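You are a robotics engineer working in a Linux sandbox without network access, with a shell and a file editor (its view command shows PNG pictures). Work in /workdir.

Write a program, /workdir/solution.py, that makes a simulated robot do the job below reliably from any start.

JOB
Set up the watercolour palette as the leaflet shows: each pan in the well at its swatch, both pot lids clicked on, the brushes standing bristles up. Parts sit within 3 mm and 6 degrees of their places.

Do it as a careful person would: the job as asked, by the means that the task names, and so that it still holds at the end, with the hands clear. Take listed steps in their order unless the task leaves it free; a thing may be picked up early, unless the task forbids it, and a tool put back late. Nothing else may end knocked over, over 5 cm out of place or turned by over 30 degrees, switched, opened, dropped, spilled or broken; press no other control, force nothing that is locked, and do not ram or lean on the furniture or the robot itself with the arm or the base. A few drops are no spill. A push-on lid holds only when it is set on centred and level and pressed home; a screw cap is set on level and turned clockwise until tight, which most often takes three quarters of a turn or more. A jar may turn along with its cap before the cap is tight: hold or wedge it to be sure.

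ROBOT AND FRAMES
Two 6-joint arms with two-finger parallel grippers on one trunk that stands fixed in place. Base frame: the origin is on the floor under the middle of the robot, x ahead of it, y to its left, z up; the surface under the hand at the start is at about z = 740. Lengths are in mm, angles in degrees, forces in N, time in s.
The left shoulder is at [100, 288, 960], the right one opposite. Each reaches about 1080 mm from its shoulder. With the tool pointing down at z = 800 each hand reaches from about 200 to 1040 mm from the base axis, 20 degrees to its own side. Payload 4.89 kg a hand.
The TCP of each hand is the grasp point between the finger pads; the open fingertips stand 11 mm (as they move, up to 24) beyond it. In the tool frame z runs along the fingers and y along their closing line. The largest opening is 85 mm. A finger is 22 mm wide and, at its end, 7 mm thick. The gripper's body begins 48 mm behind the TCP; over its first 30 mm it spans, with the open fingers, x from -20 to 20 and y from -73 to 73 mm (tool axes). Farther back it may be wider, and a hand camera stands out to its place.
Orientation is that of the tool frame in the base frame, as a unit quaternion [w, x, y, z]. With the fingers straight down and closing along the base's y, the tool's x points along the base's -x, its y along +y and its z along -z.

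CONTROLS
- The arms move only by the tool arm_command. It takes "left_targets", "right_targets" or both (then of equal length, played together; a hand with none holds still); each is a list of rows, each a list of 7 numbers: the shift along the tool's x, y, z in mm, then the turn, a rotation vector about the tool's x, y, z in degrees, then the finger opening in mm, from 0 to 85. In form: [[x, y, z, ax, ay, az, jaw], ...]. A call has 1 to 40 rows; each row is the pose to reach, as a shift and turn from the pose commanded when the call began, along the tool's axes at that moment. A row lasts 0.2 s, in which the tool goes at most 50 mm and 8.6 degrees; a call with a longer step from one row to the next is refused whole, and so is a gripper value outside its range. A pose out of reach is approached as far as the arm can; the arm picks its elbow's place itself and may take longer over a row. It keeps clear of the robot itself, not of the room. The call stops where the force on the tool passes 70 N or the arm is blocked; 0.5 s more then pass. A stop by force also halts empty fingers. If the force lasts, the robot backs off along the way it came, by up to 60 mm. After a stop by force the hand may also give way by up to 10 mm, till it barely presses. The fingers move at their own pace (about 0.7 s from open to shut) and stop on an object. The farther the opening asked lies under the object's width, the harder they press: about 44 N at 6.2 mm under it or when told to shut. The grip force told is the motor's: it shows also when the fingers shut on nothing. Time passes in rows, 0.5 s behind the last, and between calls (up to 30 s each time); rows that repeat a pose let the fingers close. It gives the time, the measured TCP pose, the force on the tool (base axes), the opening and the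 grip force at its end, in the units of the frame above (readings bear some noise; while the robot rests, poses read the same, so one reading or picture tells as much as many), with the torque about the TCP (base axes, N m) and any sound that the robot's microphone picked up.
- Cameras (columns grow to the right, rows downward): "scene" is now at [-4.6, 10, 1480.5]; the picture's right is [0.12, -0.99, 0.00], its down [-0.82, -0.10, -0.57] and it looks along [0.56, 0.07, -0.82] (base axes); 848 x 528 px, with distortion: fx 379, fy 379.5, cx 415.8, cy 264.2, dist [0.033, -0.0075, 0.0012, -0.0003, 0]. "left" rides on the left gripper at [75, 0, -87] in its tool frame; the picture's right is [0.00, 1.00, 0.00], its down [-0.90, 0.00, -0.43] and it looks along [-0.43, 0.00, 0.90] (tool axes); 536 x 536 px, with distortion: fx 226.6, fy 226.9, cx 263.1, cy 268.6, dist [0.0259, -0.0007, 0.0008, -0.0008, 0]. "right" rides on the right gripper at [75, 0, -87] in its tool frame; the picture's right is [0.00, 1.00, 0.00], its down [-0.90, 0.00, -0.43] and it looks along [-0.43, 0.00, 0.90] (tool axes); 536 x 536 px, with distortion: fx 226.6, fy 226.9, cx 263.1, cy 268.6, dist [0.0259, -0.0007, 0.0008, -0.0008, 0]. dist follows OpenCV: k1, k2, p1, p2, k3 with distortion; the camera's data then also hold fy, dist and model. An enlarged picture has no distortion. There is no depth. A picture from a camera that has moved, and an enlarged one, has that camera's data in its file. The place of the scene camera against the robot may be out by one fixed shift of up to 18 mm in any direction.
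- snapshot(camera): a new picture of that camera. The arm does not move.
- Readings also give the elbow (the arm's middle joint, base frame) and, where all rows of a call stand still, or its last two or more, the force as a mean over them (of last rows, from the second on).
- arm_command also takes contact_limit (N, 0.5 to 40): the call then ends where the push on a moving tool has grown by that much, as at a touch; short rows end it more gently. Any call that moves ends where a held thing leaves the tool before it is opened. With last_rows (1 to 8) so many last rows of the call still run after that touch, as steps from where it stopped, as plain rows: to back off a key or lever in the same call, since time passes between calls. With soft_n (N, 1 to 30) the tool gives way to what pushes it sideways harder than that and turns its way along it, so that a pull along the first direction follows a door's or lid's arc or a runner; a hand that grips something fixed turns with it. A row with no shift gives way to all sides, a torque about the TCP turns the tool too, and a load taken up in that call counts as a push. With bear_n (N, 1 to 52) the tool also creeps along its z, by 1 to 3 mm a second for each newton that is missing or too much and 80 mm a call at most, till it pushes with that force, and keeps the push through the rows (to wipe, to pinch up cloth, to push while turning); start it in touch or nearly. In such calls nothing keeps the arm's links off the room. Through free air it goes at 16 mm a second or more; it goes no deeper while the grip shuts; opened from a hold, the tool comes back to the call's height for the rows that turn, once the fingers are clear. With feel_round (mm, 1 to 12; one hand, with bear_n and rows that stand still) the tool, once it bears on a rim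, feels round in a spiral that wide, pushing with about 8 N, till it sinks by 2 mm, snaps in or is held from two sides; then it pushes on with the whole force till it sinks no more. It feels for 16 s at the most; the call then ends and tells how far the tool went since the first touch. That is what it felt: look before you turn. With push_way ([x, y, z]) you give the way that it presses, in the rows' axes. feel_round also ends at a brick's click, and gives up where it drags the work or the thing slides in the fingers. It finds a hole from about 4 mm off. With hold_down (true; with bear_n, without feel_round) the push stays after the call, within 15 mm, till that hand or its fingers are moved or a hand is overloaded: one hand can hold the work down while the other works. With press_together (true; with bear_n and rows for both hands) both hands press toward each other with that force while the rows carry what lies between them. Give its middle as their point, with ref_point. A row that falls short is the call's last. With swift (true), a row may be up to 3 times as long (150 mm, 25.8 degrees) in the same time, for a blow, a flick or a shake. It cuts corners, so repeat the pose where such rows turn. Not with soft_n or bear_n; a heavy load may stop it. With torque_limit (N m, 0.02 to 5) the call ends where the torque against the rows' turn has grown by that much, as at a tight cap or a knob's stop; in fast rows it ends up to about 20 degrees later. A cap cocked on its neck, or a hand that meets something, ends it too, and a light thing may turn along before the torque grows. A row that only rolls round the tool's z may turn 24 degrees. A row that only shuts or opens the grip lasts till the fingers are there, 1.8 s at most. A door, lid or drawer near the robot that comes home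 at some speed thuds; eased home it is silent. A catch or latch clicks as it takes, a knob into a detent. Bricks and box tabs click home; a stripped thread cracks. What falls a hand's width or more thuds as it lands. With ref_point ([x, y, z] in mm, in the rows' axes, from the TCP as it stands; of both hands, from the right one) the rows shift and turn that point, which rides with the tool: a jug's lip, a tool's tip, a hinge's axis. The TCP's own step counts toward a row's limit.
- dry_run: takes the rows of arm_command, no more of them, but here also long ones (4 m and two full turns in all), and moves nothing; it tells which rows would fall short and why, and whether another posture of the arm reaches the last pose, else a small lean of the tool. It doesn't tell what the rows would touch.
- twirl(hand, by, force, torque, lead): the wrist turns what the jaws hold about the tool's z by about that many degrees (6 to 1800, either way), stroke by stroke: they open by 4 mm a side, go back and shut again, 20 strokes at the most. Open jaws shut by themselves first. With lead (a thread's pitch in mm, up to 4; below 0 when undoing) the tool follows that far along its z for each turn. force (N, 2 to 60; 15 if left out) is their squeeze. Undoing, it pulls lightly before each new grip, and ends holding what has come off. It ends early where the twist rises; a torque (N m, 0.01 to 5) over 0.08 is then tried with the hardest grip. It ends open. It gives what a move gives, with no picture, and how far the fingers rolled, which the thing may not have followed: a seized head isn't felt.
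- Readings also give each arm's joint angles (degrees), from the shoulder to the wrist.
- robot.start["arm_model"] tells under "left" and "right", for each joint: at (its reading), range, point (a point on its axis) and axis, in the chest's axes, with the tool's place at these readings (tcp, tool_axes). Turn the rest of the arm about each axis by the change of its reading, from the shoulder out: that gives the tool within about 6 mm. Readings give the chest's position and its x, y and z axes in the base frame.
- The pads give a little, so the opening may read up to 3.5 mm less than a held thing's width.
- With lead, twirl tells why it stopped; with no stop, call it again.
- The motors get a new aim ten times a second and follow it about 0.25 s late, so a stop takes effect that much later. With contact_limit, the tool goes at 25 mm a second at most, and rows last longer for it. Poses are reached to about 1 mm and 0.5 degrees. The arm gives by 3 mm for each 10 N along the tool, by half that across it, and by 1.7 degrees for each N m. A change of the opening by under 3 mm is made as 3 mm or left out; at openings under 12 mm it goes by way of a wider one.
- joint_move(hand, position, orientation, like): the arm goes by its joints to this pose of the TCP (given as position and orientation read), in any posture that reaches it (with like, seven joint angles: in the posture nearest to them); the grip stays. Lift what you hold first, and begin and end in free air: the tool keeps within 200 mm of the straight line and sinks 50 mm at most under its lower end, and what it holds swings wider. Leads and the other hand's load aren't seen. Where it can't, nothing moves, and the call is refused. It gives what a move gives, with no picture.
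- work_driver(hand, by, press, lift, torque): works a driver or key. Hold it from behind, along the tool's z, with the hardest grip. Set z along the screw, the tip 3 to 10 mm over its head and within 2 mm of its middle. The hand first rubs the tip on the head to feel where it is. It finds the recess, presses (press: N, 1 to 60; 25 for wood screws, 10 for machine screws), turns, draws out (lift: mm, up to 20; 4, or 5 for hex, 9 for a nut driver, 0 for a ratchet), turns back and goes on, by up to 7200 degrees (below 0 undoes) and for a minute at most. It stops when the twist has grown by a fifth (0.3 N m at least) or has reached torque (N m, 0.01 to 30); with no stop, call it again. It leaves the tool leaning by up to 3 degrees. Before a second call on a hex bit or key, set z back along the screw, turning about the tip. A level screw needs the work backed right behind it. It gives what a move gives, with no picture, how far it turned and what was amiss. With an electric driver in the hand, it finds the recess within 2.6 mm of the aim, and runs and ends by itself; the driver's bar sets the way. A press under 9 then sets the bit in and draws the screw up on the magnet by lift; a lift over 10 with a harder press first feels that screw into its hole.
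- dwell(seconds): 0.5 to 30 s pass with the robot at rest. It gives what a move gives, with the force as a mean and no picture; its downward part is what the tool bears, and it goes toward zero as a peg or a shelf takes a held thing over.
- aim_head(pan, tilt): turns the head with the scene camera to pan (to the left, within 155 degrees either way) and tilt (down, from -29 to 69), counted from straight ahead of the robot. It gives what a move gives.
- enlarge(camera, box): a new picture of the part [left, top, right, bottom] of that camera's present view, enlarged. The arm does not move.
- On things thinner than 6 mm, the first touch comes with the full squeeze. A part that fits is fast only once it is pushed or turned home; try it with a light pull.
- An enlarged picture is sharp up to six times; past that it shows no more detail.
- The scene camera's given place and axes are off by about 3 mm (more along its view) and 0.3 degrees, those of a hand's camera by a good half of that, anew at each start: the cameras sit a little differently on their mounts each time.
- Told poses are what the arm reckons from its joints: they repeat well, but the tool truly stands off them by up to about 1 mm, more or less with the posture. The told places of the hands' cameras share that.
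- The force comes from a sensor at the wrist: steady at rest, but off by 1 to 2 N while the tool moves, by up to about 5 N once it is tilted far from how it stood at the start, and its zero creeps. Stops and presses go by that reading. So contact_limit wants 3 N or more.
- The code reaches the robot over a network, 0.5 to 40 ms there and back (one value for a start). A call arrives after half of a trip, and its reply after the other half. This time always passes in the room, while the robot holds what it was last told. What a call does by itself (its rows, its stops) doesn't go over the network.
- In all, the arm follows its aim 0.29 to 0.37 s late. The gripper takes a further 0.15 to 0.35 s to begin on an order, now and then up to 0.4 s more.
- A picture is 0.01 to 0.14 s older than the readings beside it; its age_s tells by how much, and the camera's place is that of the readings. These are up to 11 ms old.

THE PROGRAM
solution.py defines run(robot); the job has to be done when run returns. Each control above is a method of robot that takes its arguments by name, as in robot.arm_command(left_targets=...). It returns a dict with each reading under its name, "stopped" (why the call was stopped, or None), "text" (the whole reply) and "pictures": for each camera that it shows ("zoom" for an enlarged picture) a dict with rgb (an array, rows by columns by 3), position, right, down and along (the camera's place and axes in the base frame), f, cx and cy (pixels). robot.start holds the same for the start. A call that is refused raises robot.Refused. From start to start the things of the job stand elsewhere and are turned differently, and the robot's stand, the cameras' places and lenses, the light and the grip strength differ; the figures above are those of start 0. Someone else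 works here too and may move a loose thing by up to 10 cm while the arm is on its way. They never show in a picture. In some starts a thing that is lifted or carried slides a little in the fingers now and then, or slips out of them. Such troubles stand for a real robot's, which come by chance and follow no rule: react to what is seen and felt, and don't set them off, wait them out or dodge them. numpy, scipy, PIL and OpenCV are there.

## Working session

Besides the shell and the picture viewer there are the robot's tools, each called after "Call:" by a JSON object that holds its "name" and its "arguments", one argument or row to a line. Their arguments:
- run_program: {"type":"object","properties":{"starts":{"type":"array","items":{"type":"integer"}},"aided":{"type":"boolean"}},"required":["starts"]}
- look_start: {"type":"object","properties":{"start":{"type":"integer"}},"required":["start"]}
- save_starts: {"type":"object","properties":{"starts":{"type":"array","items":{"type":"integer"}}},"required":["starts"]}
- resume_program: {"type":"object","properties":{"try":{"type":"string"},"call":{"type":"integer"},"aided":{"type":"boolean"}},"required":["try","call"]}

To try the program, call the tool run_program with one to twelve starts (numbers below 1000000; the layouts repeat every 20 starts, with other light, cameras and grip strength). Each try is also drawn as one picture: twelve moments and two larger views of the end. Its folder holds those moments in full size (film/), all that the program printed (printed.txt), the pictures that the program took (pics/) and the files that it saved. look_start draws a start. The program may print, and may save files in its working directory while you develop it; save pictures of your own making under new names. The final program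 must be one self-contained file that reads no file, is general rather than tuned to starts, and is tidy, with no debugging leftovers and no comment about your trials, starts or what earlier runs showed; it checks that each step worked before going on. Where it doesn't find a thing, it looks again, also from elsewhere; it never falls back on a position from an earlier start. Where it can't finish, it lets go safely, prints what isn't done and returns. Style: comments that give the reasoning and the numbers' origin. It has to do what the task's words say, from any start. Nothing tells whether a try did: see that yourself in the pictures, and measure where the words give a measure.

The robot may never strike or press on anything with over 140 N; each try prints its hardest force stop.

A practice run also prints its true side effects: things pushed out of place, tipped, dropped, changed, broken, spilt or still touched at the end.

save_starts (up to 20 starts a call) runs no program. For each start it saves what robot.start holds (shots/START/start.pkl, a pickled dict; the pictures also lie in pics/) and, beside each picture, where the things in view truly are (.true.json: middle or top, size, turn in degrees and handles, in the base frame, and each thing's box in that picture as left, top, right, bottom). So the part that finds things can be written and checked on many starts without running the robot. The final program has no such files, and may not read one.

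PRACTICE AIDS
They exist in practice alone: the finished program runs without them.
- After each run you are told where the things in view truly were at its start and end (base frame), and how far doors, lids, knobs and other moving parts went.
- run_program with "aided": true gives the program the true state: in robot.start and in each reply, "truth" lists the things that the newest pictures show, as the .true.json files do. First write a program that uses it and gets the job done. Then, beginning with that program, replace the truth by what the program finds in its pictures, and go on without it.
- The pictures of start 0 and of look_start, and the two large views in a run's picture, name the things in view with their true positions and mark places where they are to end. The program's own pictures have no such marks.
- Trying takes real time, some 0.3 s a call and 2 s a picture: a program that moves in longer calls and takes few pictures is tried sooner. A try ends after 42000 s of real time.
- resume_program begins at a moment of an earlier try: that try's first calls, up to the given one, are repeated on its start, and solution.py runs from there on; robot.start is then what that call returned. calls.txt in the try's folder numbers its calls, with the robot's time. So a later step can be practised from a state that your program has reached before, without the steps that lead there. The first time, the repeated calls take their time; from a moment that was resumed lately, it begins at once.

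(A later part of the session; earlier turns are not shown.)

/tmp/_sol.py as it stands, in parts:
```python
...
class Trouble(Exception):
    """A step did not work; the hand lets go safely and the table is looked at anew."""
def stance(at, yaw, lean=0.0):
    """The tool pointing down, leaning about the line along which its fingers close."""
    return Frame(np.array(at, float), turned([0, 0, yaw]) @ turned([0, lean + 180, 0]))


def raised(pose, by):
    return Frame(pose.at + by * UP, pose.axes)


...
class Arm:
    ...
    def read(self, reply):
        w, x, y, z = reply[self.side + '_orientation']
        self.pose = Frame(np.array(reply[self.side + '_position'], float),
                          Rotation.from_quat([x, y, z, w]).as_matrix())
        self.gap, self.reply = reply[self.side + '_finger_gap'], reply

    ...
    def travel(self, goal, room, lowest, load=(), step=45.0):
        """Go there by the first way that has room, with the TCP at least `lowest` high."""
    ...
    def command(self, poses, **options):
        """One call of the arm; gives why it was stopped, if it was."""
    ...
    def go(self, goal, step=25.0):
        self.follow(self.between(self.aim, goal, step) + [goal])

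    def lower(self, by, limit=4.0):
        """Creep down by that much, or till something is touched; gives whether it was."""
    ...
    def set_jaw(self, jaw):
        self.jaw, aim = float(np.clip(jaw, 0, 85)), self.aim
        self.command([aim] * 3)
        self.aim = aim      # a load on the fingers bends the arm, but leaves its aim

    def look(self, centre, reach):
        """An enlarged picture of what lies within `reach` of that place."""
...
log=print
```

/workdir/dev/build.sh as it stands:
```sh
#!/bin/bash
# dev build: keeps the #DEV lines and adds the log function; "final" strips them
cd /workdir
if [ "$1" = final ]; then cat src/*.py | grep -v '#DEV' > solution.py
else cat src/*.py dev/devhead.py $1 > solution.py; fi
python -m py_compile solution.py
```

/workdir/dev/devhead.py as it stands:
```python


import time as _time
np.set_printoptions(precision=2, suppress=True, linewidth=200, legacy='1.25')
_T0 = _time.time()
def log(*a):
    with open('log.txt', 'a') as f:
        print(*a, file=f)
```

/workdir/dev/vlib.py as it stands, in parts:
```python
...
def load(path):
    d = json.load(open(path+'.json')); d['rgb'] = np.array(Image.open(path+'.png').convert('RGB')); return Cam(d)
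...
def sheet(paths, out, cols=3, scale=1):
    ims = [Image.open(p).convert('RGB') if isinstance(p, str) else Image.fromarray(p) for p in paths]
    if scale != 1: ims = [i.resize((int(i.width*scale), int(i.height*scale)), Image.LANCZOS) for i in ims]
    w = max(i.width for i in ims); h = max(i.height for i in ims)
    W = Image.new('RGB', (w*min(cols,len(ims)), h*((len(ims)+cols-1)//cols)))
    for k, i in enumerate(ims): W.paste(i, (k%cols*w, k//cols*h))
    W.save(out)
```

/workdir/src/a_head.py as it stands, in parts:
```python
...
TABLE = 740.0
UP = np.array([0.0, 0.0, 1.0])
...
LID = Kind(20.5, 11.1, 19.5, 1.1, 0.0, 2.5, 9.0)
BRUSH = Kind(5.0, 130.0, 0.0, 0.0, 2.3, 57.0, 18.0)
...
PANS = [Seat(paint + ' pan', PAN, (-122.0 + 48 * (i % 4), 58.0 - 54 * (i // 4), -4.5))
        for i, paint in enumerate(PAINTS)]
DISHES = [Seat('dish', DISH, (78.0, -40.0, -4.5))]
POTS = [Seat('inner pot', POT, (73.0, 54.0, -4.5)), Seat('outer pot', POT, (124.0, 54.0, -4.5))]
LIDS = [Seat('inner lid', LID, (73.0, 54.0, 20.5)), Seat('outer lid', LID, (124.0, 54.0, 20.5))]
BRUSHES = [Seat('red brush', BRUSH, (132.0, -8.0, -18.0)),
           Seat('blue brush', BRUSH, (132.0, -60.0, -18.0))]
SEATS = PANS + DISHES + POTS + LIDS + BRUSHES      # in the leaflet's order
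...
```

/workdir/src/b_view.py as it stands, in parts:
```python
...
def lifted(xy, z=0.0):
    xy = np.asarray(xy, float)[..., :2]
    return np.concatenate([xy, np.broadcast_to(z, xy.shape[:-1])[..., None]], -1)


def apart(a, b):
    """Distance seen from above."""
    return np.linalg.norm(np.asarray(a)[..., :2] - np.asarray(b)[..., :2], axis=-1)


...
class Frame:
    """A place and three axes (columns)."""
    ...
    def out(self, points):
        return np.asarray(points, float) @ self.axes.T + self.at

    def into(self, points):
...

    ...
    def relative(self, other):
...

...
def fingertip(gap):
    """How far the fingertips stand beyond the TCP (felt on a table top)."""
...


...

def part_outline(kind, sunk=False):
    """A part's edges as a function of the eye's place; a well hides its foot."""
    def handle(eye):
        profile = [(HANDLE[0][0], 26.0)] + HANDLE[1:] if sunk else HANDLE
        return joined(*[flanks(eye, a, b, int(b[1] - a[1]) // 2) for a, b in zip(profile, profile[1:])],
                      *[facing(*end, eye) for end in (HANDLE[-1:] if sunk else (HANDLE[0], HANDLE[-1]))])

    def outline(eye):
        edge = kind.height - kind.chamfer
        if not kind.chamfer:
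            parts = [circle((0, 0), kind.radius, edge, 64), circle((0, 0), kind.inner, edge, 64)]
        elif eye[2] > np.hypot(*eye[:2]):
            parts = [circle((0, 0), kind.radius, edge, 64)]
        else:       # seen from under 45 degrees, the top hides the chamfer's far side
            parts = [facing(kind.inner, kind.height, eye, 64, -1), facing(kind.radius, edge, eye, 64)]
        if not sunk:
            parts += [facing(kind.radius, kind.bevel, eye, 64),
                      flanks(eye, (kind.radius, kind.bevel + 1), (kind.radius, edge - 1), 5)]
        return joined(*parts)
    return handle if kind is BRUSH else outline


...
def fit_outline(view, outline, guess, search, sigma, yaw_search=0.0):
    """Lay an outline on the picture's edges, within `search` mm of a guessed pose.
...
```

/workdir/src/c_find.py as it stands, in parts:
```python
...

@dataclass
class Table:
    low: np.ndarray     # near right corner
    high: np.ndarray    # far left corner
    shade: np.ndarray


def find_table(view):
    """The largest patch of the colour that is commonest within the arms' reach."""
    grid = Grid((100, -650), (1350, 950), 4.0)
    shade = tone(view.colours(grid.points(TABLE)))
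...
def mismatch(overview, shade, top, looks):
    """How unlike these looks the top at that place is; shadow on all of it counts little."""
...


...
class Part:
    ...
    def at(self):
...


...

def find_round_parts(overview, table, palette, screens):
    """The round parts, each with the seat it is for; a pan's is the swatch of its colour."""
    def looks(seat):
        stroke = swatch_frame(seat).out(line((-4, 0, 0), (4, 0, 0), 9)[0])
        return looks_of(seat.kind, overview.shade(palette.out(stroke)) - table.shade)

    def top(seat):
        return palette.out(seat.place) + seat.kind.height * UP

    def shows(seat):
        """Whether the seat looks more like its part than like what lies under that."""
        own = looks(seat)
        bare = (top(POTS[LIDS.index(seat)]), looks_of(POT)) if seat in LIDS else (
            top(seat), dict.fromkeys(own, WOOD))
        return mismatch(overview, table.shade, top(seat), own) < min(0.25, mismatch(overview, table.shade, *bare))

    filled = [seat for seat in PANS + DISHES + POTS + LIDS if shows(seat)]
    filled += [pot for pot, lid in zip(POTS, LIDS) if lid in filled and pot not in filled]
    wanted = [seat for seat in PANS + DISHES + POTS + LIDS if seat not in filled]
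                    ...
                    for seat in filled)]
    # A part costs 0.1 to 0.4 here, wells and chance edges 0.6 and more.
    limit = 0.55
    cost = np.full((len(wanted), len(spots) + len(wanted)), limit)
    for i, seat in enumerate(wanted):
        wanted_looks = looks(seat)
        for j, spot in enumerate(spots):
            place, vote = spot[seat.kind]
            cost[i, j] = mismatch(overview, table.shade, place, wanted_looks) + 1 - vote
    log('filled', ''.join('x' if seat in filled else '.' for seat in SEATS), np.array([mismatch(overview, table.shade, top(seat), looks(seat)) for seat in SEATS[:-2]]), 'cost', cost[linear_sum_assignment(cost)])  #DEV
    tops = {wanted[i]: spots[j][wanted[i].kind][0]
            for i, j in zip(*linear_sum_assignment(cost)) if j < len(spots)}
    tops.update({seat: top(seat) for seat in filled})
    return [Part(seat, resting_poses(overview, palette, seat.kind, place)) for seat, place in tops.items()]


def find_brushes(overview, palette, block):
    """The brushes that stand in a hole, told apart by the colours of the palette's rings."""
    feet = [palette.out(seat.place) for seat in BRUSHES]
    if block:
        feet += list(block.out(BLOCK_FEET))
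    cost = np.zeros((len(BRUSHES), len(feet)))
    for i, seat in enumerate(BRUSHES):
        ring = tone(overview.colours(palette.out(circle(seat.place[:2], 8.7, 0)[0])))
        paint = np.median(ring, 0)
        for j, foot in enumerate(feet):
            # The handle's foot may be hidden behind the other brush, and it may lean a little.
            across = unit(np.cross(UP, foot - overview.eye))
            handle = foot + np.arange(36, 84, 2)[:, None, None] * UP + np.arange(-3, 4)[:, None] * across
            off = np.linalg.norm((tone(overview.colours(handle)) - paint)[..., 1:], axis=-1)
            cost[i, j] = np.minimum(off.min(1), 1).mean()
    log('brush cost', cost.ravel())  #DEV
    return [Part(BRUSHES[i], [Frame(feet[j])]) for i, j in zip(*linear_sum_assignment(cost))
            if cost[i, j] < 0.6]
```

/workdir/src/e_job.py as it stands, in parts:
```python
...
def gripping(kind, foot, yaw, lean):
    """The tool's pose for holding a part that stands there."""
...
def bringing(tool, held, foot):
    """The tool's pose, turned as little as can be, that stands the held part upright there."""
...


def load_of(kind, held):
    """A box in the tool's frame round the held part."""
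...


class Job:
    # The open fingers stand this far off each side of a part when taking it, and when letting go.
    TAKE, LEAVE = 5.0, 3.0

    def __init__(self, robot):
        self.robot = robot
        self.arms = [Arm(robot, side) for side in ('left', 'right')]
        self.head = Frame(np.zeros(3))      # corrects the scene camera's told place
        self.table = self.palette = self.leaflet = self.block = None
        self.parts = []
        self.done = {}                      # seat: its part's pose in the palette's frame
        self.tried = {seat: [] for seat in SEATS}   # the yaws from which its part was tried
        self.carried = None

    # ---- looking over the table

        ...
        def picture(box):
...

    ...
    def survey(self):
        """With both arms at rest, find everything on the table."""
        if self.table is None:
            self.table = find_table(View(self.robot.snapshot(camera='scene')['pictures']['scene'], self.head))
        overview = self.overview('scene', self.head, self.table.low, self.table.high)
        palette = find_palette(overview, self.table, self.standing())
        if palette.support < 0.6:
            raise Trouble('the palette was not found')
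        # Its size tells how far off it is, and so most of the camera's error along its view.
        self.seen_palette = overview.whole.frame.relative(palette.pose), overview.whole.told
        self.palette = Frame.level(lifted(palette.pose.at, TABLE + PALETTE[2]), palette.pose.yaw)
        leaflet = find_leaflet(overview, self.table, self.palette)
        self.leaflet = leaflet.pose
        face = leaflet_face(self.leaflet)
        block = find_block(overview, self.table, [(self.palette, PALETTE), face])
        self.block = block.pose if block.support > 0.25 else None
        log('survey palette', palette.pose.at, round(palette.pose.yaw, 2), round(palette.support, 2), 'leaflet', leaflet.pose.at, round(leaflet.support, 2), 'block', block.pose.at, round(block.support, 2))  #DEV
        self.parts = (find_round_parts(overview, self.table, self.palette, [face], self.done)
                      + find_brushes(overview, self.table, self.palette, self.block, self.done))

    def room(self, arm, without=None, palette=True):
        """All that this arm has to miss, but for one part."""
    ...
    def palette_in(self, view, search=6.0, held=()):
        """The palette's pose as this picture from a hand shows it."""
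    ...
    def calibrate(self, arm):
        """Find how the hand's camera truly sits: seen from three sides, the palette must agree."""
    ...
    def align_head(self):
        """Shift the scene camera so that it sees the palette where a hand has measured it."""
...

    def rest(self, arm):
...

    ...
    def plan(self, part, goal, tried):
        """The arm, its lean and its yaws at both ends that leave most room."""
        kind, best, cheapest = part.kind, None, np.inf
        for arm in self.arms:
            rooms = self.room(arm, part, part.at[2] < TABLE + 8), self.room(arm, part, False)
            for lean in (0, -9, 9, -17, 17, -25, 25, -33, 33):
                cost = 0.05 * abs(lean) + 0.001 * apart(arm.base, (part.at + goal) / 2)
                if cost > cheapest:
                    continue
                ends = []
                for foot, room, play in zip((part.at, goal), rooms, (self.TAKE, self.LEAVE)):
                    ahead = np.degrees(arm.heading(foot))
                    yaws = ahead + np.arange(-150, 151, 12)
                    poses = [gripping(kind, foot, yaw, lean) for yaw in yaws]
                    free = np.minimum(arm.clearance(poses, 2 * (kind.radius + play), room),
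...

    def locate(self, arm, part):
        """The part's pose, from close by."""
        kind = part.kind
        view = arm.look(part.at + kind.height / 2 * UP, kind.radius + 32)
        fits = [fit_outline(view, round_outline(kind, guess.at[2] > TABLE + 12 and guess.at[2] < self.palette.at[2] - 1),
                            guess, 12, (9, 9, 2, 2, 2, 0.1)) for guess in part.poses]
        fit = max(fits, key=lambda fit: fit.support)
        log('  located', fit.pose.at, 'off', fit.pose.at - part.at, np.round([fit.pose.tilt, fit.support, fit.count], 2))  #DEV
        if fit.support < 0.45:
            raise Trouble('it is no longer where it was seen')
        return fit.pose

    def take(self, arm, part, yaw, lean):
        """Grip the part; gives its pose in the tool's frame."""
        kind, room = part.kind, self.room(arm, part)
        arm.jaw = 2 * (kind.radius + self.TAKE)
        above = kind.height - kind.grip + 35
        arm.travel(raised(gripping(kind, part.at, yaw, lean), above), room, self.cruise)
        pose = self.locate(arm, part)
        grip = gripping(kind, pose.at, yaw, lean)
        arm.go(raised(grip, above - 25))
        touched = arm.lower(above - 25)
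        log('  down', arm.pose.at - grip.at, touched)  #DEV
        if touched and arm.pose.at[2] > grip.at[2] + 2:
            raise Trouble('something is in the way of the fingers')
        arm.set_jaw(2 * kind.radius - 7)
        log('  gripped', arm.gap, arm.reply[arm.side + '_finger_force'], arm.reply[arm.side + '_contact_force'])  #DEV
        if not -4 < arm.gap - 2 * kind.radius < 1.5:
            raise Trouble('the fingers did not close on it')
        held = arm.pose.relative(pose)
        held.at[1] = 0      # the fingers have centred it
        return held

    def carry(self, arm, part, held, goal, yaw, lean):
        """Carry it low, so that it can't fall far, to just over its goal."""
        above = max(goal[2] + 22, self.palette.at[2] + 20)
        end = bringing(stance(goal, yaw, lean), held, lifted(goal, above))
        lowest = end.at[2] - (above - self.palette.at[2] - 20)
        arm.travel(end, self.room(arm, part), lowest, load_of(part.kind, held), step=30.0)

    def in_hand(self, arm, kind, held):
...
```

```bash
cd /workdir && python - <<'EOF'
import re
p='src/c_find.py'; s=open(p).read()
s=s.replace('''def find_round_parts(overview, table, palette, screens):
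    """The round parts, each with the seat it is for; a pan's is the swatch of its colour."""''','''def find_round_parts(overview, table, palette, screens, empty):
    """The round parts, each with the seat it is for; a pan's is the swatch of its colour."""''')
s=s.replace('''        return mismatch(overview, table.shade, top(seat), own) < min(0.25, mismatch(overview, table.shade, *bare))

    filled = [seat for seat in PANS + DISHES + POTS + LIDS if shows(seat)]
''','''        limit = min(0.25, 0.6 * mismatch(overview, table.shade, *bare))
        return mismatch(overview, table.shade, top(seat), own) < limit

    filled = [seat for seat in PANS + DISHES + POTS + LIDS if seat not in empty and shows(seat)]
''')
s=s.replace('''            cost[i, j] = mismatch(overview, table.shade, place, wanted_looks) + 1 - vote
''','''            cost[i, j] = mismatch(overview, table.shade, place, wanted_looks) + 1 - vote
            cost[i, j] -= 0.03 * (apart(place, top(seat)) < 5)      # of twins, the one that is there
''')
s=s.replace("if cost[i, j] < 0.6]","if cost[i, j] < 0.45]")
open(p,'w').write(s)

p='src/e_job.py'; s=open(p).read()
s=s.replace('round_outline','part_outline')
s=s.replace('''        self.carried = None

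    # ---- looking''','''        self.empty = set()                  # seats at which a hand has seen nothing
        self.carried = None

    # ---- looking''')
s=s.replace('''        self.parts = (find_round_parts(overview, self.table, self.palette, [face], self.done)
                      + find_brushes(overview, self.table, self.palette, self.block, self.done))
''','''        found = (find_round_parts(overview, self.table, self.palette, [face], self.empty)
                 + find_brushes(overview, self.palette, self.block))
        self.parts = [part for part in found if not (part.seat in self.done and self.seated(part))]
        for part in self.parts:
            self.done.pop(part.seat, None)

    def seated(self, part):
        return apart(part.at, self.palette.out(part.seat.place)) < 12
''')
i=s.index('    def locate(self, arm, part):')
s=s[:i]+'''    def locate(self, arm, part):
        """The part's pose, from close by."""
        kind = part.kind
        view = arm.look(part.at + kind.height / 2 * UP, max(kind.radius, kind.height / 2) + 32)
        fits = []
        for guess in part.poses:
            sunk = kind is BRUSH or TABLE + 12 < guess.at[2] < self.palette.at[2] - 1
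            fits.append(fit_outline(view, part_outline(kind, sunk), guess, 12, (9, 9, 2, 2, 2, 0.1)))
        fit = max(fits, key=lambda fit: fit.support)
        log('  located', fit.pose.at, 'off', fit.pose.at - part.at, np.round([fit.pose.tilt, fit.support, fit.count], 2))  #DEV
        if fit.support < 0.45:
            if self.seated(part):
                self.empty.add(part.seat)
            raise Trouble('it is not where it was seen')
        return fit.pose

    def approach(self, arm, part, yaw, lean):
        """Bring the open fingers to 35 mm over the part's top."""
        kind = part.kind
        arm.jaw = 2 * (kind.radius + self.TAKE)
        arm.travel(raised(gripping(kind, part.at, yaw, lean), kind.height - kind.grip + 35),
                   self.room(arm, part), self.cruise)

    def take(self, arm, part, yaw, lean):
        """Grip the part; gives its pose in the tool's frame."""
        kind, pose = part.kind, self.locate(arm, part)
        grip = gripping(kind, pose.at, yaw, lean)
        arm.go(raised(grip, kind.height - kind.grip + 10))
        touched = arm.lower(kind.height - kind.grip + 10)
        log('  down', arm.pose.at - grip.at, touched)  #DEV
        if touched and arm.pose.at[2] > grip.at[2] + 2:
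            raise Trouble('something is in the way of the fingers')
        held = arm.pose.relative(pose)
        held.at[1] = 0      # the fingers will centre it
        self.carried = Load(arm, part, held, arm.aim)
        arm.set_jaw(2 * kind.radius - 7)
        log('  gripped', arm.gap, arm.reply[arm.side + '_finger_force'], arm.reply[arm.side + '_contact_force'])  #DEV
        if not -4 < arm.gap - 2 * kind.radius < 1.5:
            raise Trouble('the fingers did not close on it')

    def carry(self, tool, foot):
        """Carry the load low, so that it can't fall far, to over that place of its foot."""
        arm, part, held = self.carried.arm, self.carried.part, self.carried.held
        clear = self.palette.at[2] + 20
        end = bringing(tool, held, lifted(foot, max(foot[2] + part.kind.depth + 13, clear)))
        lowest = bringing(tool, held, lifted(foot, clear)).at[2]
        arm.travel(end, self.room(arm, part), lowest, load_of(part.kind, held), step=30.0)

    def in_hand(self):
        """Measure the load in the fingers, and the palette, in one picture."""
        arm, kind = self.carried.arm, self.carried.part.kind
        guess = arm.pose.carry(self.carried.held)
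        view = arm.look(guess.at + kind.height / 4 * UP, 85)
        fit = fit_outline(view, part_outline(kind), guess, 7, (5, 5, 4, 5, 5, 0.1))
        log('  held', arm.pose.relative(fit.pose).at, 'moved', fit.pose.at - guess.at, np.round([fit.pose.tilt, fit.support, fit.count], 2))  #DEV
        if fit.support < 0.45:
            raise Trouble('it does not show in the fingers')
        self.carried.held = arm.pose.relative(fit.pose)
        foot = self.palette.into(fit.pose.at)
        self.palette = self.palette_in(view, held=[(foot, kind.radius, foot[2] + kind.height)])
        return self.carried.held

    def home(self, seat):
        """The seat's place in the palette's frame; a lid's follows its pot's play in the well."""
        place = np.array(seat.place)
        if seat in LIDS and POTS[LIDS.index(seat)] in self.done:
            place[:2] = self.done[POTS[LIDS.index(seat)]].at[:2]
        return place

    def insert(self, arm, seat):
        """Lower the load into its well, or over its pot, till it is felt to stand."""
        depth = seat.kind.depth
        self.empty.discard(seat)
        for _ in range(4):
            hover, home = arm.aim, self.home(seat)
            held = self.in_hand()
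            arm.go(bringing(arm.aim, held, self.palette.out(home + (depth + 4) * UP)))
            touched = arm.lower(depth + 8, 5)
            foot = self.palette.into(arm.pose.out(held.at))
            log('  lowered', foot - home, touched, arm.reply[arm.side + '_contact_force'])  #DEV
            if foot[2] - home[2] < 0.45 * depth:
                return
            arm.go(raised(arm.aim, hover.at[2] - arm.aim.at[2]))
        raise Trouble('it does not go into its place')

    def let_go(self):
        arm, kind = self.carried.arm, self.carried.part.kind
        arm.set_jaw(max(arm.gap, 2 * kind.radius) + 2 * self.LEAVE + 1)
        self.carried = None
        arm.go(raised(arm.aim, kind.height - kind.grip + 30), 12)

    def measure(self, arm, seat):
        """The part's pose in the palette's frame if it sits straight at its seat, else None."""
        kind, home = seat.kind, self.home(seat)
        view = arm.look(self.palette.out(home + kind.height / 2 * UP), 85)
        self.palette = self.palette_in(view, held=[(home, kind.radius, home[2] + kind.height)])
        fit = fit_outline(view, part_outline(kind, kind is not LID), self.palette.carry(Frame(home)),
                          4, (5, 5, 4, 5, 5, 0.1))
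        pose = self.palette.relative(fit.pose)
        log('  check', pose.at - home, np.round([pose.tilt, fit.support, fit.count], 2))  #DEV
        return pose if fit.support > 0.45 and apart(pose.at, home) < 1.5 and pose.tilt < 4 else None

    def press(self, arm, lid):
        """Press a lid home with shut fingertips; held by its wall it would slide through them."""
        start, top = arm.aim, self.palette.out(lid.at + LID.height * UP)
        # Leaning fingertips meet it with their lower edge.
        edge = np.array([-11 * np.clip(arm.aim.axes[2, 0] / 0.08, -1, 1), 0, fingertip(0)])
        arm.set_jaw(0)
        arm.go(Frame(top + 5 * UP - arm.aim.axes @ edge, arm.aim.axes))
        arm.lower(10)
        def depth(tag): log('  ', tag, self.palette.into(arm.pose.out(edge)) - lid.at - LID.height * UP, arm.reply[arm.side + '_contact_force'], arm.reply.get('heard'))  #DEV
        depth('touch')  #DEV
        for force in (15, 27, 39, 50):      # push fits take up to 45 N
            arm.command([arm.aim] * 8, bear_n=force, push_way=(-UP @ arm.aim.axes).tolist())
            depth(force)  #DEV
            snapped = 'snap' in str(arm.reply.get('heard'))
            if snapped:
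                break
        # The arm is sprung by the push, so it gets less far than it is told to.
        arm.command([raised(arm.aim, by) for by in (10, 20, 30, 40, 40)])
        depth('up')  #DEV
        arm.aim, arm.jaw = arm.pose, 2 * (LID.radius + self.TAKE)
        arm.go(start, 8)
        return snapped

    def tend(self, seat):
        """Get the seat's part to sit there."""
        part = next((part for part in self.parts if part.seat is seat), None)
        if part is None:
            self.tried[seat].append(0)
            raise Trouble('it was not found')
        goal = self.palette.out(seat.place)
        arm, lean, take, leave = self.plan(part, goal, self.tried[seat])
        self.tried[seat].append(take)
        if arm.mount is None:
            self.calibrate(arm)
        self.approach(arm, part, take, lean)
        pose = self.seated(part) and self.measure(arm, seat)
        if not pose:
            self.take(arm, part, take, lean)
            self.carry(stance(goal, leave, lean), goal)
            self.insert(arm, seat)
            part.poses = [Frame(goal)]
            self.let_go()
            pose = self.measure(arm, seat)
        if pose and seat in LIDS:
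            if not self.press(arm, pose):
                raise Trouble('it did not click')
            pose = self.measure(arm, seat)
        if not pose:
            raise Trouble('it does not sit right')
        self.done[seat] = pose

    # ---- the whole job

    def recover(self):
        """Put back what is still held, and take the arms to rest."""
        if self.carried:
            arm, held, grip = self.carried.arm, self.carried.held, self.carried.grip
            arm.set_jaw(arm.jaw)
            if arm.gap > arm.jaw + 2.5 and np.linalg.norm(arm.aim.at - grip.at) > 2:
                origin = self.carried.part.at
                self.carry(grip, origin)
                arm.lower(arm.pose.out(held.at)[2] - origin[2] + 5)
            self.let_go()
        for arm in self.arms:
            if np.linalg.norm(arm.aim.at - arm.rest.at) > 5:
                self.rest(arm)

    def next_seat(self):
        for seat in DEV_SEATS:
            ready = seat not in LIDS or POTS[LIDS.index(seat)] in self.done
            if seat not in self.done and ready and len(self.tried[seat]) < DEV_TRIES:
                return seat

    def run(self):
        for arm in self.arms:
            arm.go(arm.rest, 45)
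        self.survey()
        self.calibrate(self.arms[0])
        self.rest(self.arms[0])
        self.align_head()
        for _ in range(len(SEATS) + 20):
            try:
                self.survey()
                seat = self.next_seat()
                if seat is None:
                    break
                log('==', seat.name, self.arms[0].reply['clock'], round(_time.time() - _T0))  #DEV
                self.tend(seat)
            except Trouble as trouble:
                print('%s: %s' % (seat.name, trouble))
                log('TROUBLE', trouble)  #DEV
            self.recover()
        print('not done:', [seat.name for seat in SEATS if seat not in self.done])


def run(robot):
    Job(robot).run()
'''
s=s.replace('''class Job:
''','''@dataclass
class Load:
    arm: Arm
    part: Part
    held: Frame         # the part's pose in the tool's frame
    grip: Frame         # the tool's pose when it took the part


class Job:
''')
s=s.replace("for lean in (0, -9, 9, -17, 17, -25, 25, -33, 33):\n                cost = 0.05 * abs(lean) +","for rank, lean in enumerate((-25, -17, -33) if kind is BRUSH else (0, -9, 9, -17, 17, -25, 25, -33, 33)):\n                cost = 0.2 * rank +")
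open(p,'w').write(s)
EOF
cat > dev/x1.py <<'EOF'
DEV_SEATS = BRUSHES
DEV_TRIES = 2
EOF
cat > dev/xall.py <<'EOF'
DEV_SEATS = SEATS
DEV_TRIES = 4
EOF
dev/build.sh dev/x1.py
```

```text
(no output)
```

Call:
{"name": "run_program", "arguments": {
  "starts": [0,2,11]
}}

```text
start 0: the program crashed; ended at 13 s after 13 calls; force stops 0; side effects: none; picture: runs/013_start0/film.png
truly, at the start (base frame, mm): wooden palette middle [594.0, 126.0, 751.0], turned -85.0 degrees; deep white pan middle [379.0, 334.0, 746.0], turned 24.0 degrees; deep silver pan middle [440.0, 198.0, 746.0], turned -91.0 degrees; deep gold pan middle [442.0, 349.0, 746.0], turned -179.0 degrees; deep copper pan middle [641.0, 349.0, 746.0], turned -64.0 degrees; deep bronze pan middle [455.0, 118.0, 746.0], turned -148.0 degrees; deep red pan middle [405.0, 473.0, 746.0], turned 173.0 degrees; deep pink pan middle [444.0, 292.0, 746.0], turned -66.0 degrees; deep purple pan middle [563.0, 369.0, 746.0], turned 27.0 degrees; deep blue pan middle [371.0, 114.0, 746.0], turned -92.0 degrees; deep teal pan middle [495.0, 354.0, 746.0], turned -78.0 degrees; deep green pan middle [437.0, 415.0, 746.0], turned 167.0 degrees; deep black pan middle [561.0, 461.0, 746.0], turned -6.0 degrees; steel water pot middle [667.0, -95.0, 757.0], turned -68.0 degrees; steel water pot middle [447.0, -9.0, 757.0], turned -67.0 degrees; mixing dish middle [371.0, 235.0, 748.0], turned 149.0 degrees
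truly, at the end (base frame, mm): wooden palette middle [594.0, 126.0, 751.0], turned -85.0 degrees; deep white pan middle [379.0, 334.0, 746.0], turned 24.0 degrees; deep silver pan middle [440.0, 198.0, 746.0], turned -91.0 degrees; deep gold pan middle [442.0, 349.0, 746.0], turned -179.0 degrees; deep copper pan middle [641.0, 349.0, 746.0], turned -64.0 degrees; deep bronze pan middle [455.0, 118.0, 746.0], turned -148.0 degrees; deep red pan middle [405.0, 473.0, 746.0], turned 173.0 degrees; deep pink pan middle [444.0, 292.0, 746.0], turned -66.0 degrees; deep purple pan middle [563.0, 369.0, 746.0], turned 27.0 degrees; deep blue pan middle [371.0, 114.0, 746.0], turned -92.0 degrees; deep teal pan middle [495.0, 354.0, 746.0], turned -78.0 degrees; deep green pan middle [437.0, 415.0, 746.0], turned 167.0 degrees; deep black pan middle [561.0, 461.0, 746.0], turned -6.0 degrees; steel water pot middle [667.0, -95.0, 757.0], turned -68.0 degrees; steel water pot middle [447.0, -9.0, 757.0], turned -67.0 degrees; mixing dish middle [371.0, 235.0, 748.0], turned 149.0 degrees
Traceback (most recent call last):
  File "solution.py", line 1350, in run
    Job(robot).run()
    ~~~~~~~~~~~~~~^^
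  File "solution.py", line 1331, in run
    self.calibrate(self.arms[0])
    ~~~~~~~~~~~~~~^^^^^^^^^^^^^^
  File "solution.py", line 1085, in calibrate
    sightings.append((view.told, view.frame.relative(self.palette_in(view, 25))))
                                                     ~~~~~~~~~~~~~~~^^^^^^^^^^
  File "solution.py", line 1074, in palette_in
    raise Trouble('the palette is not where it was')
<run_path>.Trouble: the palette is not where it was

start 2: the program ran to its end; ended at 153 s after 111 calls; force stops 0; side effects: none; picture: runs/013_start2/film.png
truly, at the start (base frame, mm): wooden palette middle [664.0, 122.0, 751.0], turned -87.0 degrees; deep white pan middle [518.0, 378.0, 746.0], turned -155.0 degrees; deep silver pan middle [493.0, 182.0, 746.0], turned -134.0 degrees; deep gold pan middle [420.0, 365.0, 746.0], turned -52.0 degrees; deep copper pan middle [805.0, 330.0, 746.0], turned -95.0 degrees; deep bronze pan middle [420.0, 19.0, 746.0], turned -24.0 degrees; deep red pan middle [628.0, 447.0, 746.0], turned -82.0 degrees; deep pink pan middle [457.0, 266.0, 746.0], turned -38.0 degrees; deep purple pan middle [612.0, 328.0, 746.0], turned -167.0 degrees; deep blue pan middle [478.0, 118.0, 746.0], turned 155.0 degrees; deep teal pan middle [526.0, 275.0, 746.0], turned 47.0 degrees; deep green pan middle [471.0, 474.0, 746.0], turned 28.0 degrees; deep black pan middle [843.0, 395.0, 746.0], turned -3.0 degrees; steel water pot middle [649.0, -73.0, 757.0], turned -84.0 degrees; steel water pot middle [558.0, -117.0, 757.0], turned -24.0 degrees; mixing dish middle [469.0, -138.0, 748.0], turned -84.0 degrees
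truly, at the end (base frame, mm): wooden palette middle [664.0, 122.0, 751.0], turned -87.0 degrees; deep white pan middle [518.0, 378.0, 746.0], turned -155.0 degrees; deep silver pan middle [493.0, 182.0, 746.0], turned -134.0 degrees; deep gold pan middle [420.0, 365.0, 746.0], turned -52.0 degrees; deep copper pan middle [805.0, 330.0, 746.0], turned -95.0 degrees; deep bronze pan middle [420.0, 19.0, 746.0], turned -24.0 degrees; deep red pan middle [628.0, 447.0, 746.0], turned -82.0 degrees; deep pink pan middle [457.0, 266.0, 746.0], turned -38.0 degrees; deep purple pan middle [612.0, 328.0, 746.0], turned -167.0 degrees; deep blue pan middle [478.0, 118.0, 746.0], turned 155.0 degrees; deep teal pan middle [526.0, 275.0, 746.0], turned 47.0 degrees; deep green pan middle [471.0, 474.0, 746.0], turned 28.0 degrees; deep black pan middle [843.0, 395.0, 746.0], turned -3.0 degrees; steel water pot middle [649.0, -73.0, 757.0], turned -84.0 degrees; steel water pot middle [558.0, -117.0, 757.0], turned -24.0 degrees; mixing dish middle [469.0, -138.0, 748.0], turned -84.0 degrees
red brush: it does not sit right
blue brush: it does not sit right
blue brush: it does not go into its place
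not done: ['white pan', 'silver pan', 'gold pan', 'copper pan', 'bronze pan', 'red pan', 'pink pan', 'purple pan', 'blue pan', 'teal pan', 'green pan', 'black pan', 'dish', 'inner pot', 'outer pot', 'inner lid', 'outer lid', 'red brush', 'blue brush']

start 11: the program ran to its end; ended at 107 s after 80 calls; force stops 0; side effects: none; picture: runs/013_start11/film.png
truly, at the start (base frame, mm): wooden palette middle [759.0, 177.0, 751.0], turned 95.0 degrees; deep white pan middle [670.0, 454.0, 746.0], turned 145.0 degrees; deep silver pan middle [555.0, 161.0, 746.0], turned -68.0 degrees; deep gold pan middle [525.0, 419.0, 746.0], turned 126.0 degrees; deep copper pan middle [780.0, 376.0, 746.0], turned 4.0 degrees; deep bronze pan middle [625.0, 225.0, 746.0], turned -77.0 degrees; deep red pan middle [757.0, 485.0, 746.0], turned -92.0 degrees; deep pink pan middle [523.0, 252.0, 746.0], turned 116.0 degrees; deep purple pan middle [834.0, 381.0, 746.0], turned -73.0 degrees; deep blue pan middle [598.0, 89.0, 746.0], turned -108.0 degrees; deep teal pan middle [595.0, 357.0, 746.0], turned -71.0 degrees; deep green pan middle [594.0, 476.0, 746.0], turned 57.0 degrees; deep black pan middle [735.0, 429.0, 746.0], turned 4.0 degrees; steel water pot middle [908.0, -94.0, 757.0], turned 167.0 degrees; steel water pot middle [723.0, -80.0, 757.0], turned -122.0 degrees; mixing dish middle [792.0, -24.0, 748.0], turned 178.0 degrees
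truly, at the end (base frame, mm): wooden palette middle [759.0, 177.0, 751.0], turned 95.0 degrees; deep white pan middle [670.0, 454.0, 746.0], turned 145.0 degrees; deep silver pan middle [555.0, 161.0, 746.0], turned -68.0 degrees; deep gold pan middle [525.0, 419.0, 746.0], turned 126.0 degrees; deep copper pan middle [780.0, 376.0, 746.0], turned 4.0 degrees; deep bronze pan middle [625.0, 225.0, 746.0], turned -77.0 degrees; deep red pan middle [757.0, 485.0, 746.0], turned -92.0 degrees; deep pink pan middle [523.0, 252.0, 746.0], turned 116.0 degrees; deep purple pan middle [834.0, 381.0, 746.0], turned -73.0 degrees; deep blue pan middle [598.0, 89.0, 746.0], turned -108.0 degrees; deep teal pan middle [595.0, 357.0, 746.0], turned -71.0 degrees; deep green pan middle [594.0, 476.0, 746.0], turned 57.0 degrees; deep black pan middle [735.0, 429.0, 746.0], turned 4.0 degrees; steel water pot middle [908.0, -94.0, 757.0], turned 167.0 degrees; steel water pot middle [723.0, -80.0, 757.0], turned -122.0 degrees; mixing dish middle [792.0, -24.0, 748.0], turned 178.0 degrees
red brush: it does not sit right
blue brush: it is not where it was seen
blue brush: it does not sit right
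not done: ['white pan', 'silver pan', 'gold pan', 'copper pan', 'bronze pan', 'red pan', 'pink pan', 'purple pan', 'blue pan', 'teal pan', 'green pan', 'black pan', 'dish', 'inner pot', 'outer pot', 'inner lid', 'outer lid', 'blue brush']
```

```bash
cd /workdir && for s in 0 2 11; do echo "--- $s"; grep -v "route\|^survey\|^filled" runs/013_start$s/log.txt; done; cat dev/vlib.py | head -40
```

```text
--- 0
brush cost [0.68 0.46 0.84 0.27 1.   1.   0.24 0.97]
  palette [593.55 127.38 760.77] [ -84.71    0.12    1.   1063.  ]
  palette [591.07 128.47 761.31] [ -84.58    0.06    0.41 1084.  ]
--- 2
brush cost [0.62 0.39 0.84 0.15 1.   1.   0.18 0.97]
  palette [666.25 121.59 759.  ] [ -87.23    0.04    0.99 1106.  ]
  palette [666.45 123.24 758.57] [ -87.26    0.25    1.   1051.  ]
  palette [665.14 123.83 758.94] [ -87.23    0.25    1.   1079.  ]
calibrated left [ -1.22  -0.24  -3.45  -0.09   0.11   0.09   4.35 -12.15  -0.19] 1.73
head shift [  4.35 -12.15   1.36]
brush cost [0.63 0.41 0.84 0.14 1.   1.   0.18 0.98]
== red brush 20.1 29
plan right [-25.  24.  30.] free [24.7 34.7] from [431.76 -49.06 747.  ] to [663.96  -9.89 744.  ]
  palette [664.94 122.36 763.04] [ -87.39    0.16    1.   1070.  ]
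  palette [664.47 122.89 762.74] [ -87.41    0.14    1.   1069.  ]
  palette [663.56 122.84 762.44] [ -87.39    0.07    1.   1055.  ]
calibrated right [-0.32 -0.88  0.49 -0.07 -0.09 -0.04 -1.06 -0.17 -0.34] 0.74
  located [430.7  -47.6  746.47] off [-1.07  1.46 -0.54] [ 0.77  0.94 81.  ]
  down [ 0.29 -0.14  0.29] False
  gripped 10.1 24.2 [1.4, -1.3, -0.6]
  held [31.82  0.14 80.8 ] moved [ 1.15  0.8  -2.98] [ 2.23  0.79 93.  ]
  palette [664.45 122.67 762.23] [-87.4    0.03   1.   469.  ]
  lowered [-0.11  0.57 -1.66] False [1.1, -1.0, 3.5]
  palette [664.46 122.55 762.21] [-87.39   0.03   1.   423.  ]
  check [-0.62  2.67 -2.44] [ 1.64  0.93 81.  ]
TROUBLE it does not sit right
brush cost [0.06 0.42 0.98 0.55 1.   1.   0.08 1.  ]
== red brush 20.1 67
plan left [-25. -31. -31.] free [89.7 90.1] from [663.72  -9.75 744.  ] to [663.72  -9.75 744.  ]
  palette [665.43 122.17 761.56] [-87.19   0.14   1.   215.  ]
  check [ 0.87  1.19 -0.95] [ 0.49  0.74 81.  ]
brush cost [0.06 0.43 0.98 0.55 1.   1.   0.09 1.  ]
== blue brush 71.5 79
plan right [-25.  21.  19.] free [55.9 25.6] from [487.26 -56.58 746.99] to [611.92 -12.44 744.  ]
  located [484.93 -55.61 746.81] off [-2.33  0.97 -0.18] [ 0.26  0.85 81.  ]
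  down [ 0.35  0.35 -1.25] False
  gripped 10.1 25.5 [1.5, -1.4, -0.4]
  held [31.15 -0.26 79.14] moved [ 1.69  0.31 -2.7 ] [ 1.49  0.72 94.  ]
  palette [664.33 122.46 761.9 ] [-87.38   0.04   0.99 473.  ]
  lowered [ 0.33  0.79 -0.61] True [1.8, -1.3, 0.0]
  palette [664.65 122.6  762.21] [-87.39   0.02   0.99 477.  ]
  check [ 0.39 -1.66  1.11] [ 0.75  0.86 81.  ]
TROUBLE it does not sit right
brush cost [0.57 0.29 0.44 0.68 0.88 0.04 0.79 1.  ]
== blue brush 71.5 109
plan left [-25. -21. -21.] free [43.6 43.9] from [611.83 -12.45 744.  ] to [611.83 -12.45 744.  ]
  palette [665.09 122.22 761.8 ] [-87.23   0.12   0.93 256.  ]
  check [ 0.99  1.27 -1.11] [ 0.27  0.74 81.  ]
  located [613.45 -13.54 743.22] off [ 1.63 -1.09 -0.78] [ 0.77  0.69 81.  ]
  down [ 0.41 -0.03 -0.06] False
  gripped 10.1 23.4 [1.1, -1.5, -2.0]
  held [31.67  0.19 80.25] moved [ 1.9  -0.52 -2.74] [ 1.29  0.63 97.  ]
  palette [665.32 122.29 762.18] [-87.25   0.07   0.94 258.  ]
  lowered [-0.37 -0.17 13.28] True [1.9, -1.3, -0.4]
  held [31.89  0.43 82.04] moved [ 0.63  0.02 -1.71] [ 0.5   0.72 98.  ]
  palette [665.4  122.18 761.89] [-87.25   0.08   0.94 252.  ]
  lowered [ 0.24  0.14 11.76] True [1.5, -1.8, -0.2]
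  held [31.61  0.24 84.71] moved [ 1.24 -0.69 -2.28] [ 0.87  0.68 97.  ]
  palette [665.21 121.97 761.84] [-87.26   0.09   0.93 253.  ]
  lowered [-0.24  0.22  9.1 ] True [2.1, -1.0, 0.0]
  held [32.83  0.57 85.01] moved [-0.8   0.66 -0.78] [  1.13   0.6  104.  ]
  palette [665.38 122.17 761.9 ] [-87.27   0.08   0.94 245.  ]
  lowered [0.29 0.11 8.18] True [2.1, -1.5, 0.0]
TROUBLE it does not go into its place
brush cost [0.07 0.42 0.8  0.55 1.   1.   0.8  1.  ]
--- 11
brush cost [0.53 0.89 1.   0.24 0.59 0.42 0.23 0.95]
  palette [756.29 177.23 760.77] [  94.85    0.09    0.99 1059.  ]
  palette [756.27 175.56 760.63] [  94.83    0.13    0.92 1062.  ]
  palette [757.71 174.69 760.41] [  94.87    0.04    1.   1096.  ]
calibrated left [  0.6    1.77  -0.65  -0.03   0.05  -0.   -11.92  13.84  -0.01] 1.13
head shift [-11.92  13.84   2.38]
brush cost [0.68 0.95 1.   0.15 0.83 0.74 0.07 0.98]
== red brush 20.5 30
plan left [-25. -29. -16.] free [31.4 91.2] from [554.88 -93.99 747.  ] to [754.45 308.72 744.  ]
  located [557.35 -93.97 746.09] off [ 2.46  0.02 -0.91] [ 1.22  0.63 81.  ]
  down [-0.31  0.   -0.14] False
  gripped 10.1 20.2 [-0.7, -0.2, 0.3]
  held [32.34  0.13 78.82] moved [-0.1   0.17 -1.8 ] [  1.29   0.75 102.  ]
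  palette [757.25 176.3  762.08] [ 94.89   0.03   0.99 371.  ]
  lowered [-0.25 -1.06 -0.6 ] False [-1.1, 0.1, 5.3]
  palette [756.99 176.36 762.1 ] [ 94.89   0.05   0.99 354.  ]
  check [-0.66 -1.47 -1.57] [ 1.31  0.85 81.  ]
TROUBLE it does not sit right
brush cost [0.06 0.97 1.   0.58 1.   0.73 0.06 1.  ]
== red brush 53.2 59
plan left [-25.   8.   8.] free [91.2 91.2] from [754.46 308.62 744.  ] to [754.46 308.62 744.  ]
  palette [757.15 176.07 762.24] [ 94.87   0.09   0.99 183.  ]
  check [ 0.29 -1.02 -1.03] [ 0.98  0.86 81.  ]
brush cost [0.06 0.97 1.   0.58 1.   0.72 0.06 1.  ]
== blue brush 61.1 71
plan left [ -25.  -77. -124.] free [94.2 18.8] from [ 605.12 -118.92  747.  ] to [806.11 313.15 744.  ]
  located [ 609.67 -126.31  747.28] off [ 4.55 -7.39  0.28] [ 1.03  0.3  81.  ]
TROUBLE it is not where it was seen
brush cost [0.05 0.97 1.   0.58 1.   0.72 0.06 1.  ]
== blue brush 71.3 83
plan left [ -25. -113. -124.] free [94.2 18.8] from [ 605.07 -118.88  747.  ] to [806.11 313.14 744.  ]
  located [ 607.07 -119.08  746.48] off [ 2.   -0.2  -0.52] [ 0.23  0.69 81.  ]
  down [-0.24  0.25 -0.33] False
  gripped 10.1 20.2 [-0.6, 0.0, -1.4]
  held [32.16 -0.29 78.4 ] moved [-0.31  0.07 -1.53] [  0.61   0.84 104.  ]
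  palette [758.05 176.69 762.54] [ 94.92   0.25   0.96 635.  ]
  lowered [ 0.18 -0.18 -0.28] True [-0.3, -0.2, -0.3]
  palette [758.38 176.45 762.37] [ 94.94   0.18   0.97 711.  ]
  check [-1.18  1.22 -0.35] [ 1.62  0.86 81.  ]
TROUBLE it does not sit right
brush cost [0.04 1.   0.87 0.59 1.   0.03 0.8  1.  ]
import numpy as np, cv2, json
from PIL import Image
class Cam:
    def __init__(s, d):
        s.p = np.array(d['position'], float)
        R = np.array([d['right'], d['down'], d['along']], float).T
        u, _, vt = np.linalg.svd(R); s.R = u @ vt
        s.fx = d['f']; s.fy = d.get('fy', d['f']); s.cx = d['cx']; s.cy = d['cy']
        s.dist = np.array(d.get('dist', [0]*5), float); s.rgb = d.get('rgb')
    def proj(s, P):
        q = (np.asarray(P, float) - s.p) @ s.R
        x, y = q[...,0]/q[...,2], q[...,1]/q[...,2]
        k1,k2,p1,p2,k3 = s.dist; r2 = x*x+y*y; g = 1+r2*(k1+r2*(k2+r2*k3))
        xd = x*g+2*p1*x*y+p2*(r2+2*x*x); yd = y*g+p1*(r2+2*y*y)+2*p2*x*y
        return np.stack([s.fx*xd+s.cx, s.fy*yd+s.cy], -1)
    def ray(s, uv):
        uv = np.asarray(uv, float).reshape(-1,1,2)
        K = np.array([[s.fx,0,s.cx],[0,s.fy,s.cy],[0,0,1]])
        n = cv2.undistortPoints(uv, K, s.dist).reshape(-1,2)
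        return np.c_[n, np.ones(len(n))] @ s.R.T
    def plane(s, uv, z):
        d = s.ray(uv); return s.p + d*((z-s.p[2])/d[:,2])[:,None]
    def ortho(s, c, yaw, w, h, z, res):
        a = np.radians(yaw); ex = np.array([np.cos(a), np.sin(a), 0]); ey = np.array([-np.sin(a), np.cos(a), 0])
        u = (np.arange(int(w*res))-(int(w*res)-1)/2)/res; v = -(np.arange(int(h*res))-(int(h*res)-1)/2)/res
        P = np.array([c[0], c[1], z]) + u[None,:,None]*ex + v[:,None,None]*ey
        m = s.proj(P).astype(np.float32)
        return cv2.remap(s.rgb, m[...,0], m[...,1], cv2.INTER_CUBIC)
def load(path):
    d = json.load(open(path+'.json')); d['rgb'] = np.array(Image.open(path+'.png').convert('RGB')); return Cam(d)
def tri(cams, uvs):
    A = np.zeros((3,3)); b = np.zeros(3)
    for c, uv in zip(cams, uvs):
        d = c.ray(uv)[0]; d /= np.linalg.norm(d); M = np.eye(3)-np.outer(d,d); A += M; b += M@c.p
    return np.linalg.solve(A, b)
def sheet(paths, out, cols=3, scale=1):
    ims = [Image.open(p).convert('RGB') if isinstance(p, str) else Image.fromarray(p) for p in paths]
    if scale != 1: ims = [i.resize((int(i.width*scale), int(i.height*scale)), Image.LANCZOS) for i in ims]
    w = max(i.width for i in ims); h = max(i.height for i in ims)
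    W = Image.new('RGB', (w*min(cols,len(ims)), h*((len(ims)+cols-1)//cols)))
```

View /workdir/runs/013_start2/film.png

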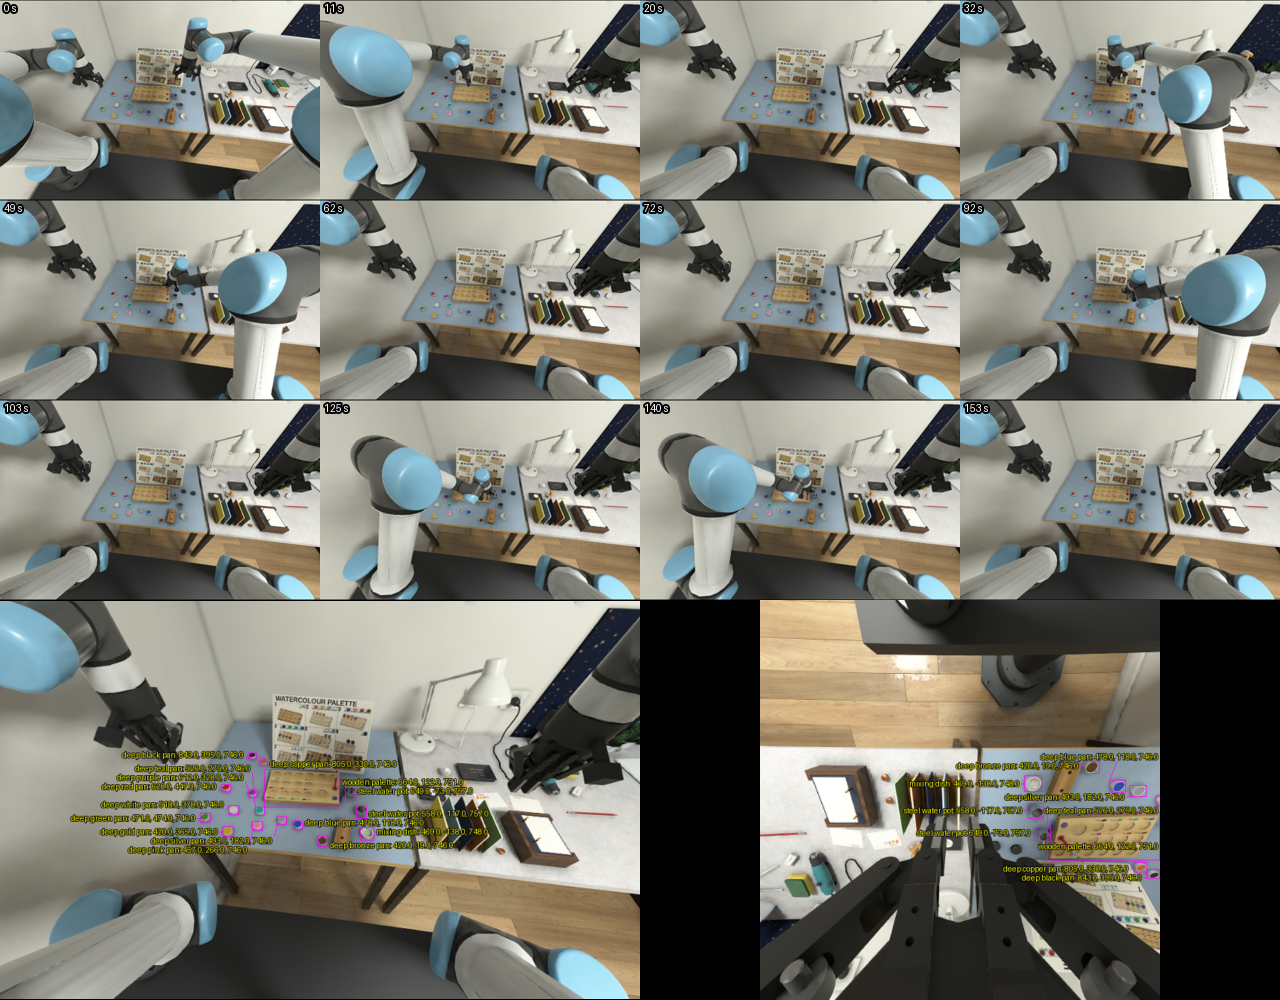

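```bash
cd /workdir && cat > dev/ls.py <<'EOF'
import sys,os,re
sys.path.insert(0,'/workdir/dev')
from vlib import sheet
def hand_pics(run):
    fs=sorted((f[:-4] for f in os.listdir(run+'/pics') if f.endswith('.png')),key=lambda f:int(f.split('_')[0]))
    import json
    out=[]
    for f in fs:
        d=json.load(open(f'{run}/pics/{f}.json'))
        if f.endswith('zoom') and d['position'][2]<1400: out.append(f)
    return out
if __name__=='__main__':
    run=sys.argv[1]; fs=hand_pics(run)
    if len(sys.argv)==2: print(list(enumerate(fs)))
    else:
        sel=[fs[int(i)] for i in sys.argv[2].split(',')]
        print(sel); sheet([f'{run}/pics/{f}.png' for f in sel],'/workdir/v/a.png',int(sys.argv[3]) if len(sys.argv)>3 else 3,float(sys.argv[4]) if len(sys.argv)>4 else 0.7)
EOF
python dev/ls.py runs/013_start2; python dev/ls.py runs/013_start0;  python dev/ls.py runs/013_start2 6,7,8,11,12,15,16,17,19 3 0.6; python -c "
from PIL import Image; print(Image.open('v/a.png').size)"
```

```text
[(0, '012_zoom'), (1, '014_zoom'), (2, '017_zoom'), (3, '028_zoom'), (4, '030_zoom'), (5, '033_zoom'), (6, '035_zoom'), (7, '042_zoom'), (8, '048_zoom'), (9, '059_zoom'), (10, '069_zoom'), (11, '075_zoom'), (12, '082_zoom'), (13, '092_zoom'), (14, '093_zoom'), (15, '099_zoom'), (16, '104_zoom'), (17, '108_zoom'), (18, '113_zoom')]
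[(0, '012_zoom'), (1, '014_zoom')]
(1200, 448)Traceback (most recent call last):
  File "/workdir/dev/ls.py", line 16, in <module>
    sel=[fs[int(i)] for i in sys.argv[2].split(',')]
         ~~^^^^^^^^
IndexError: list index out of range
```

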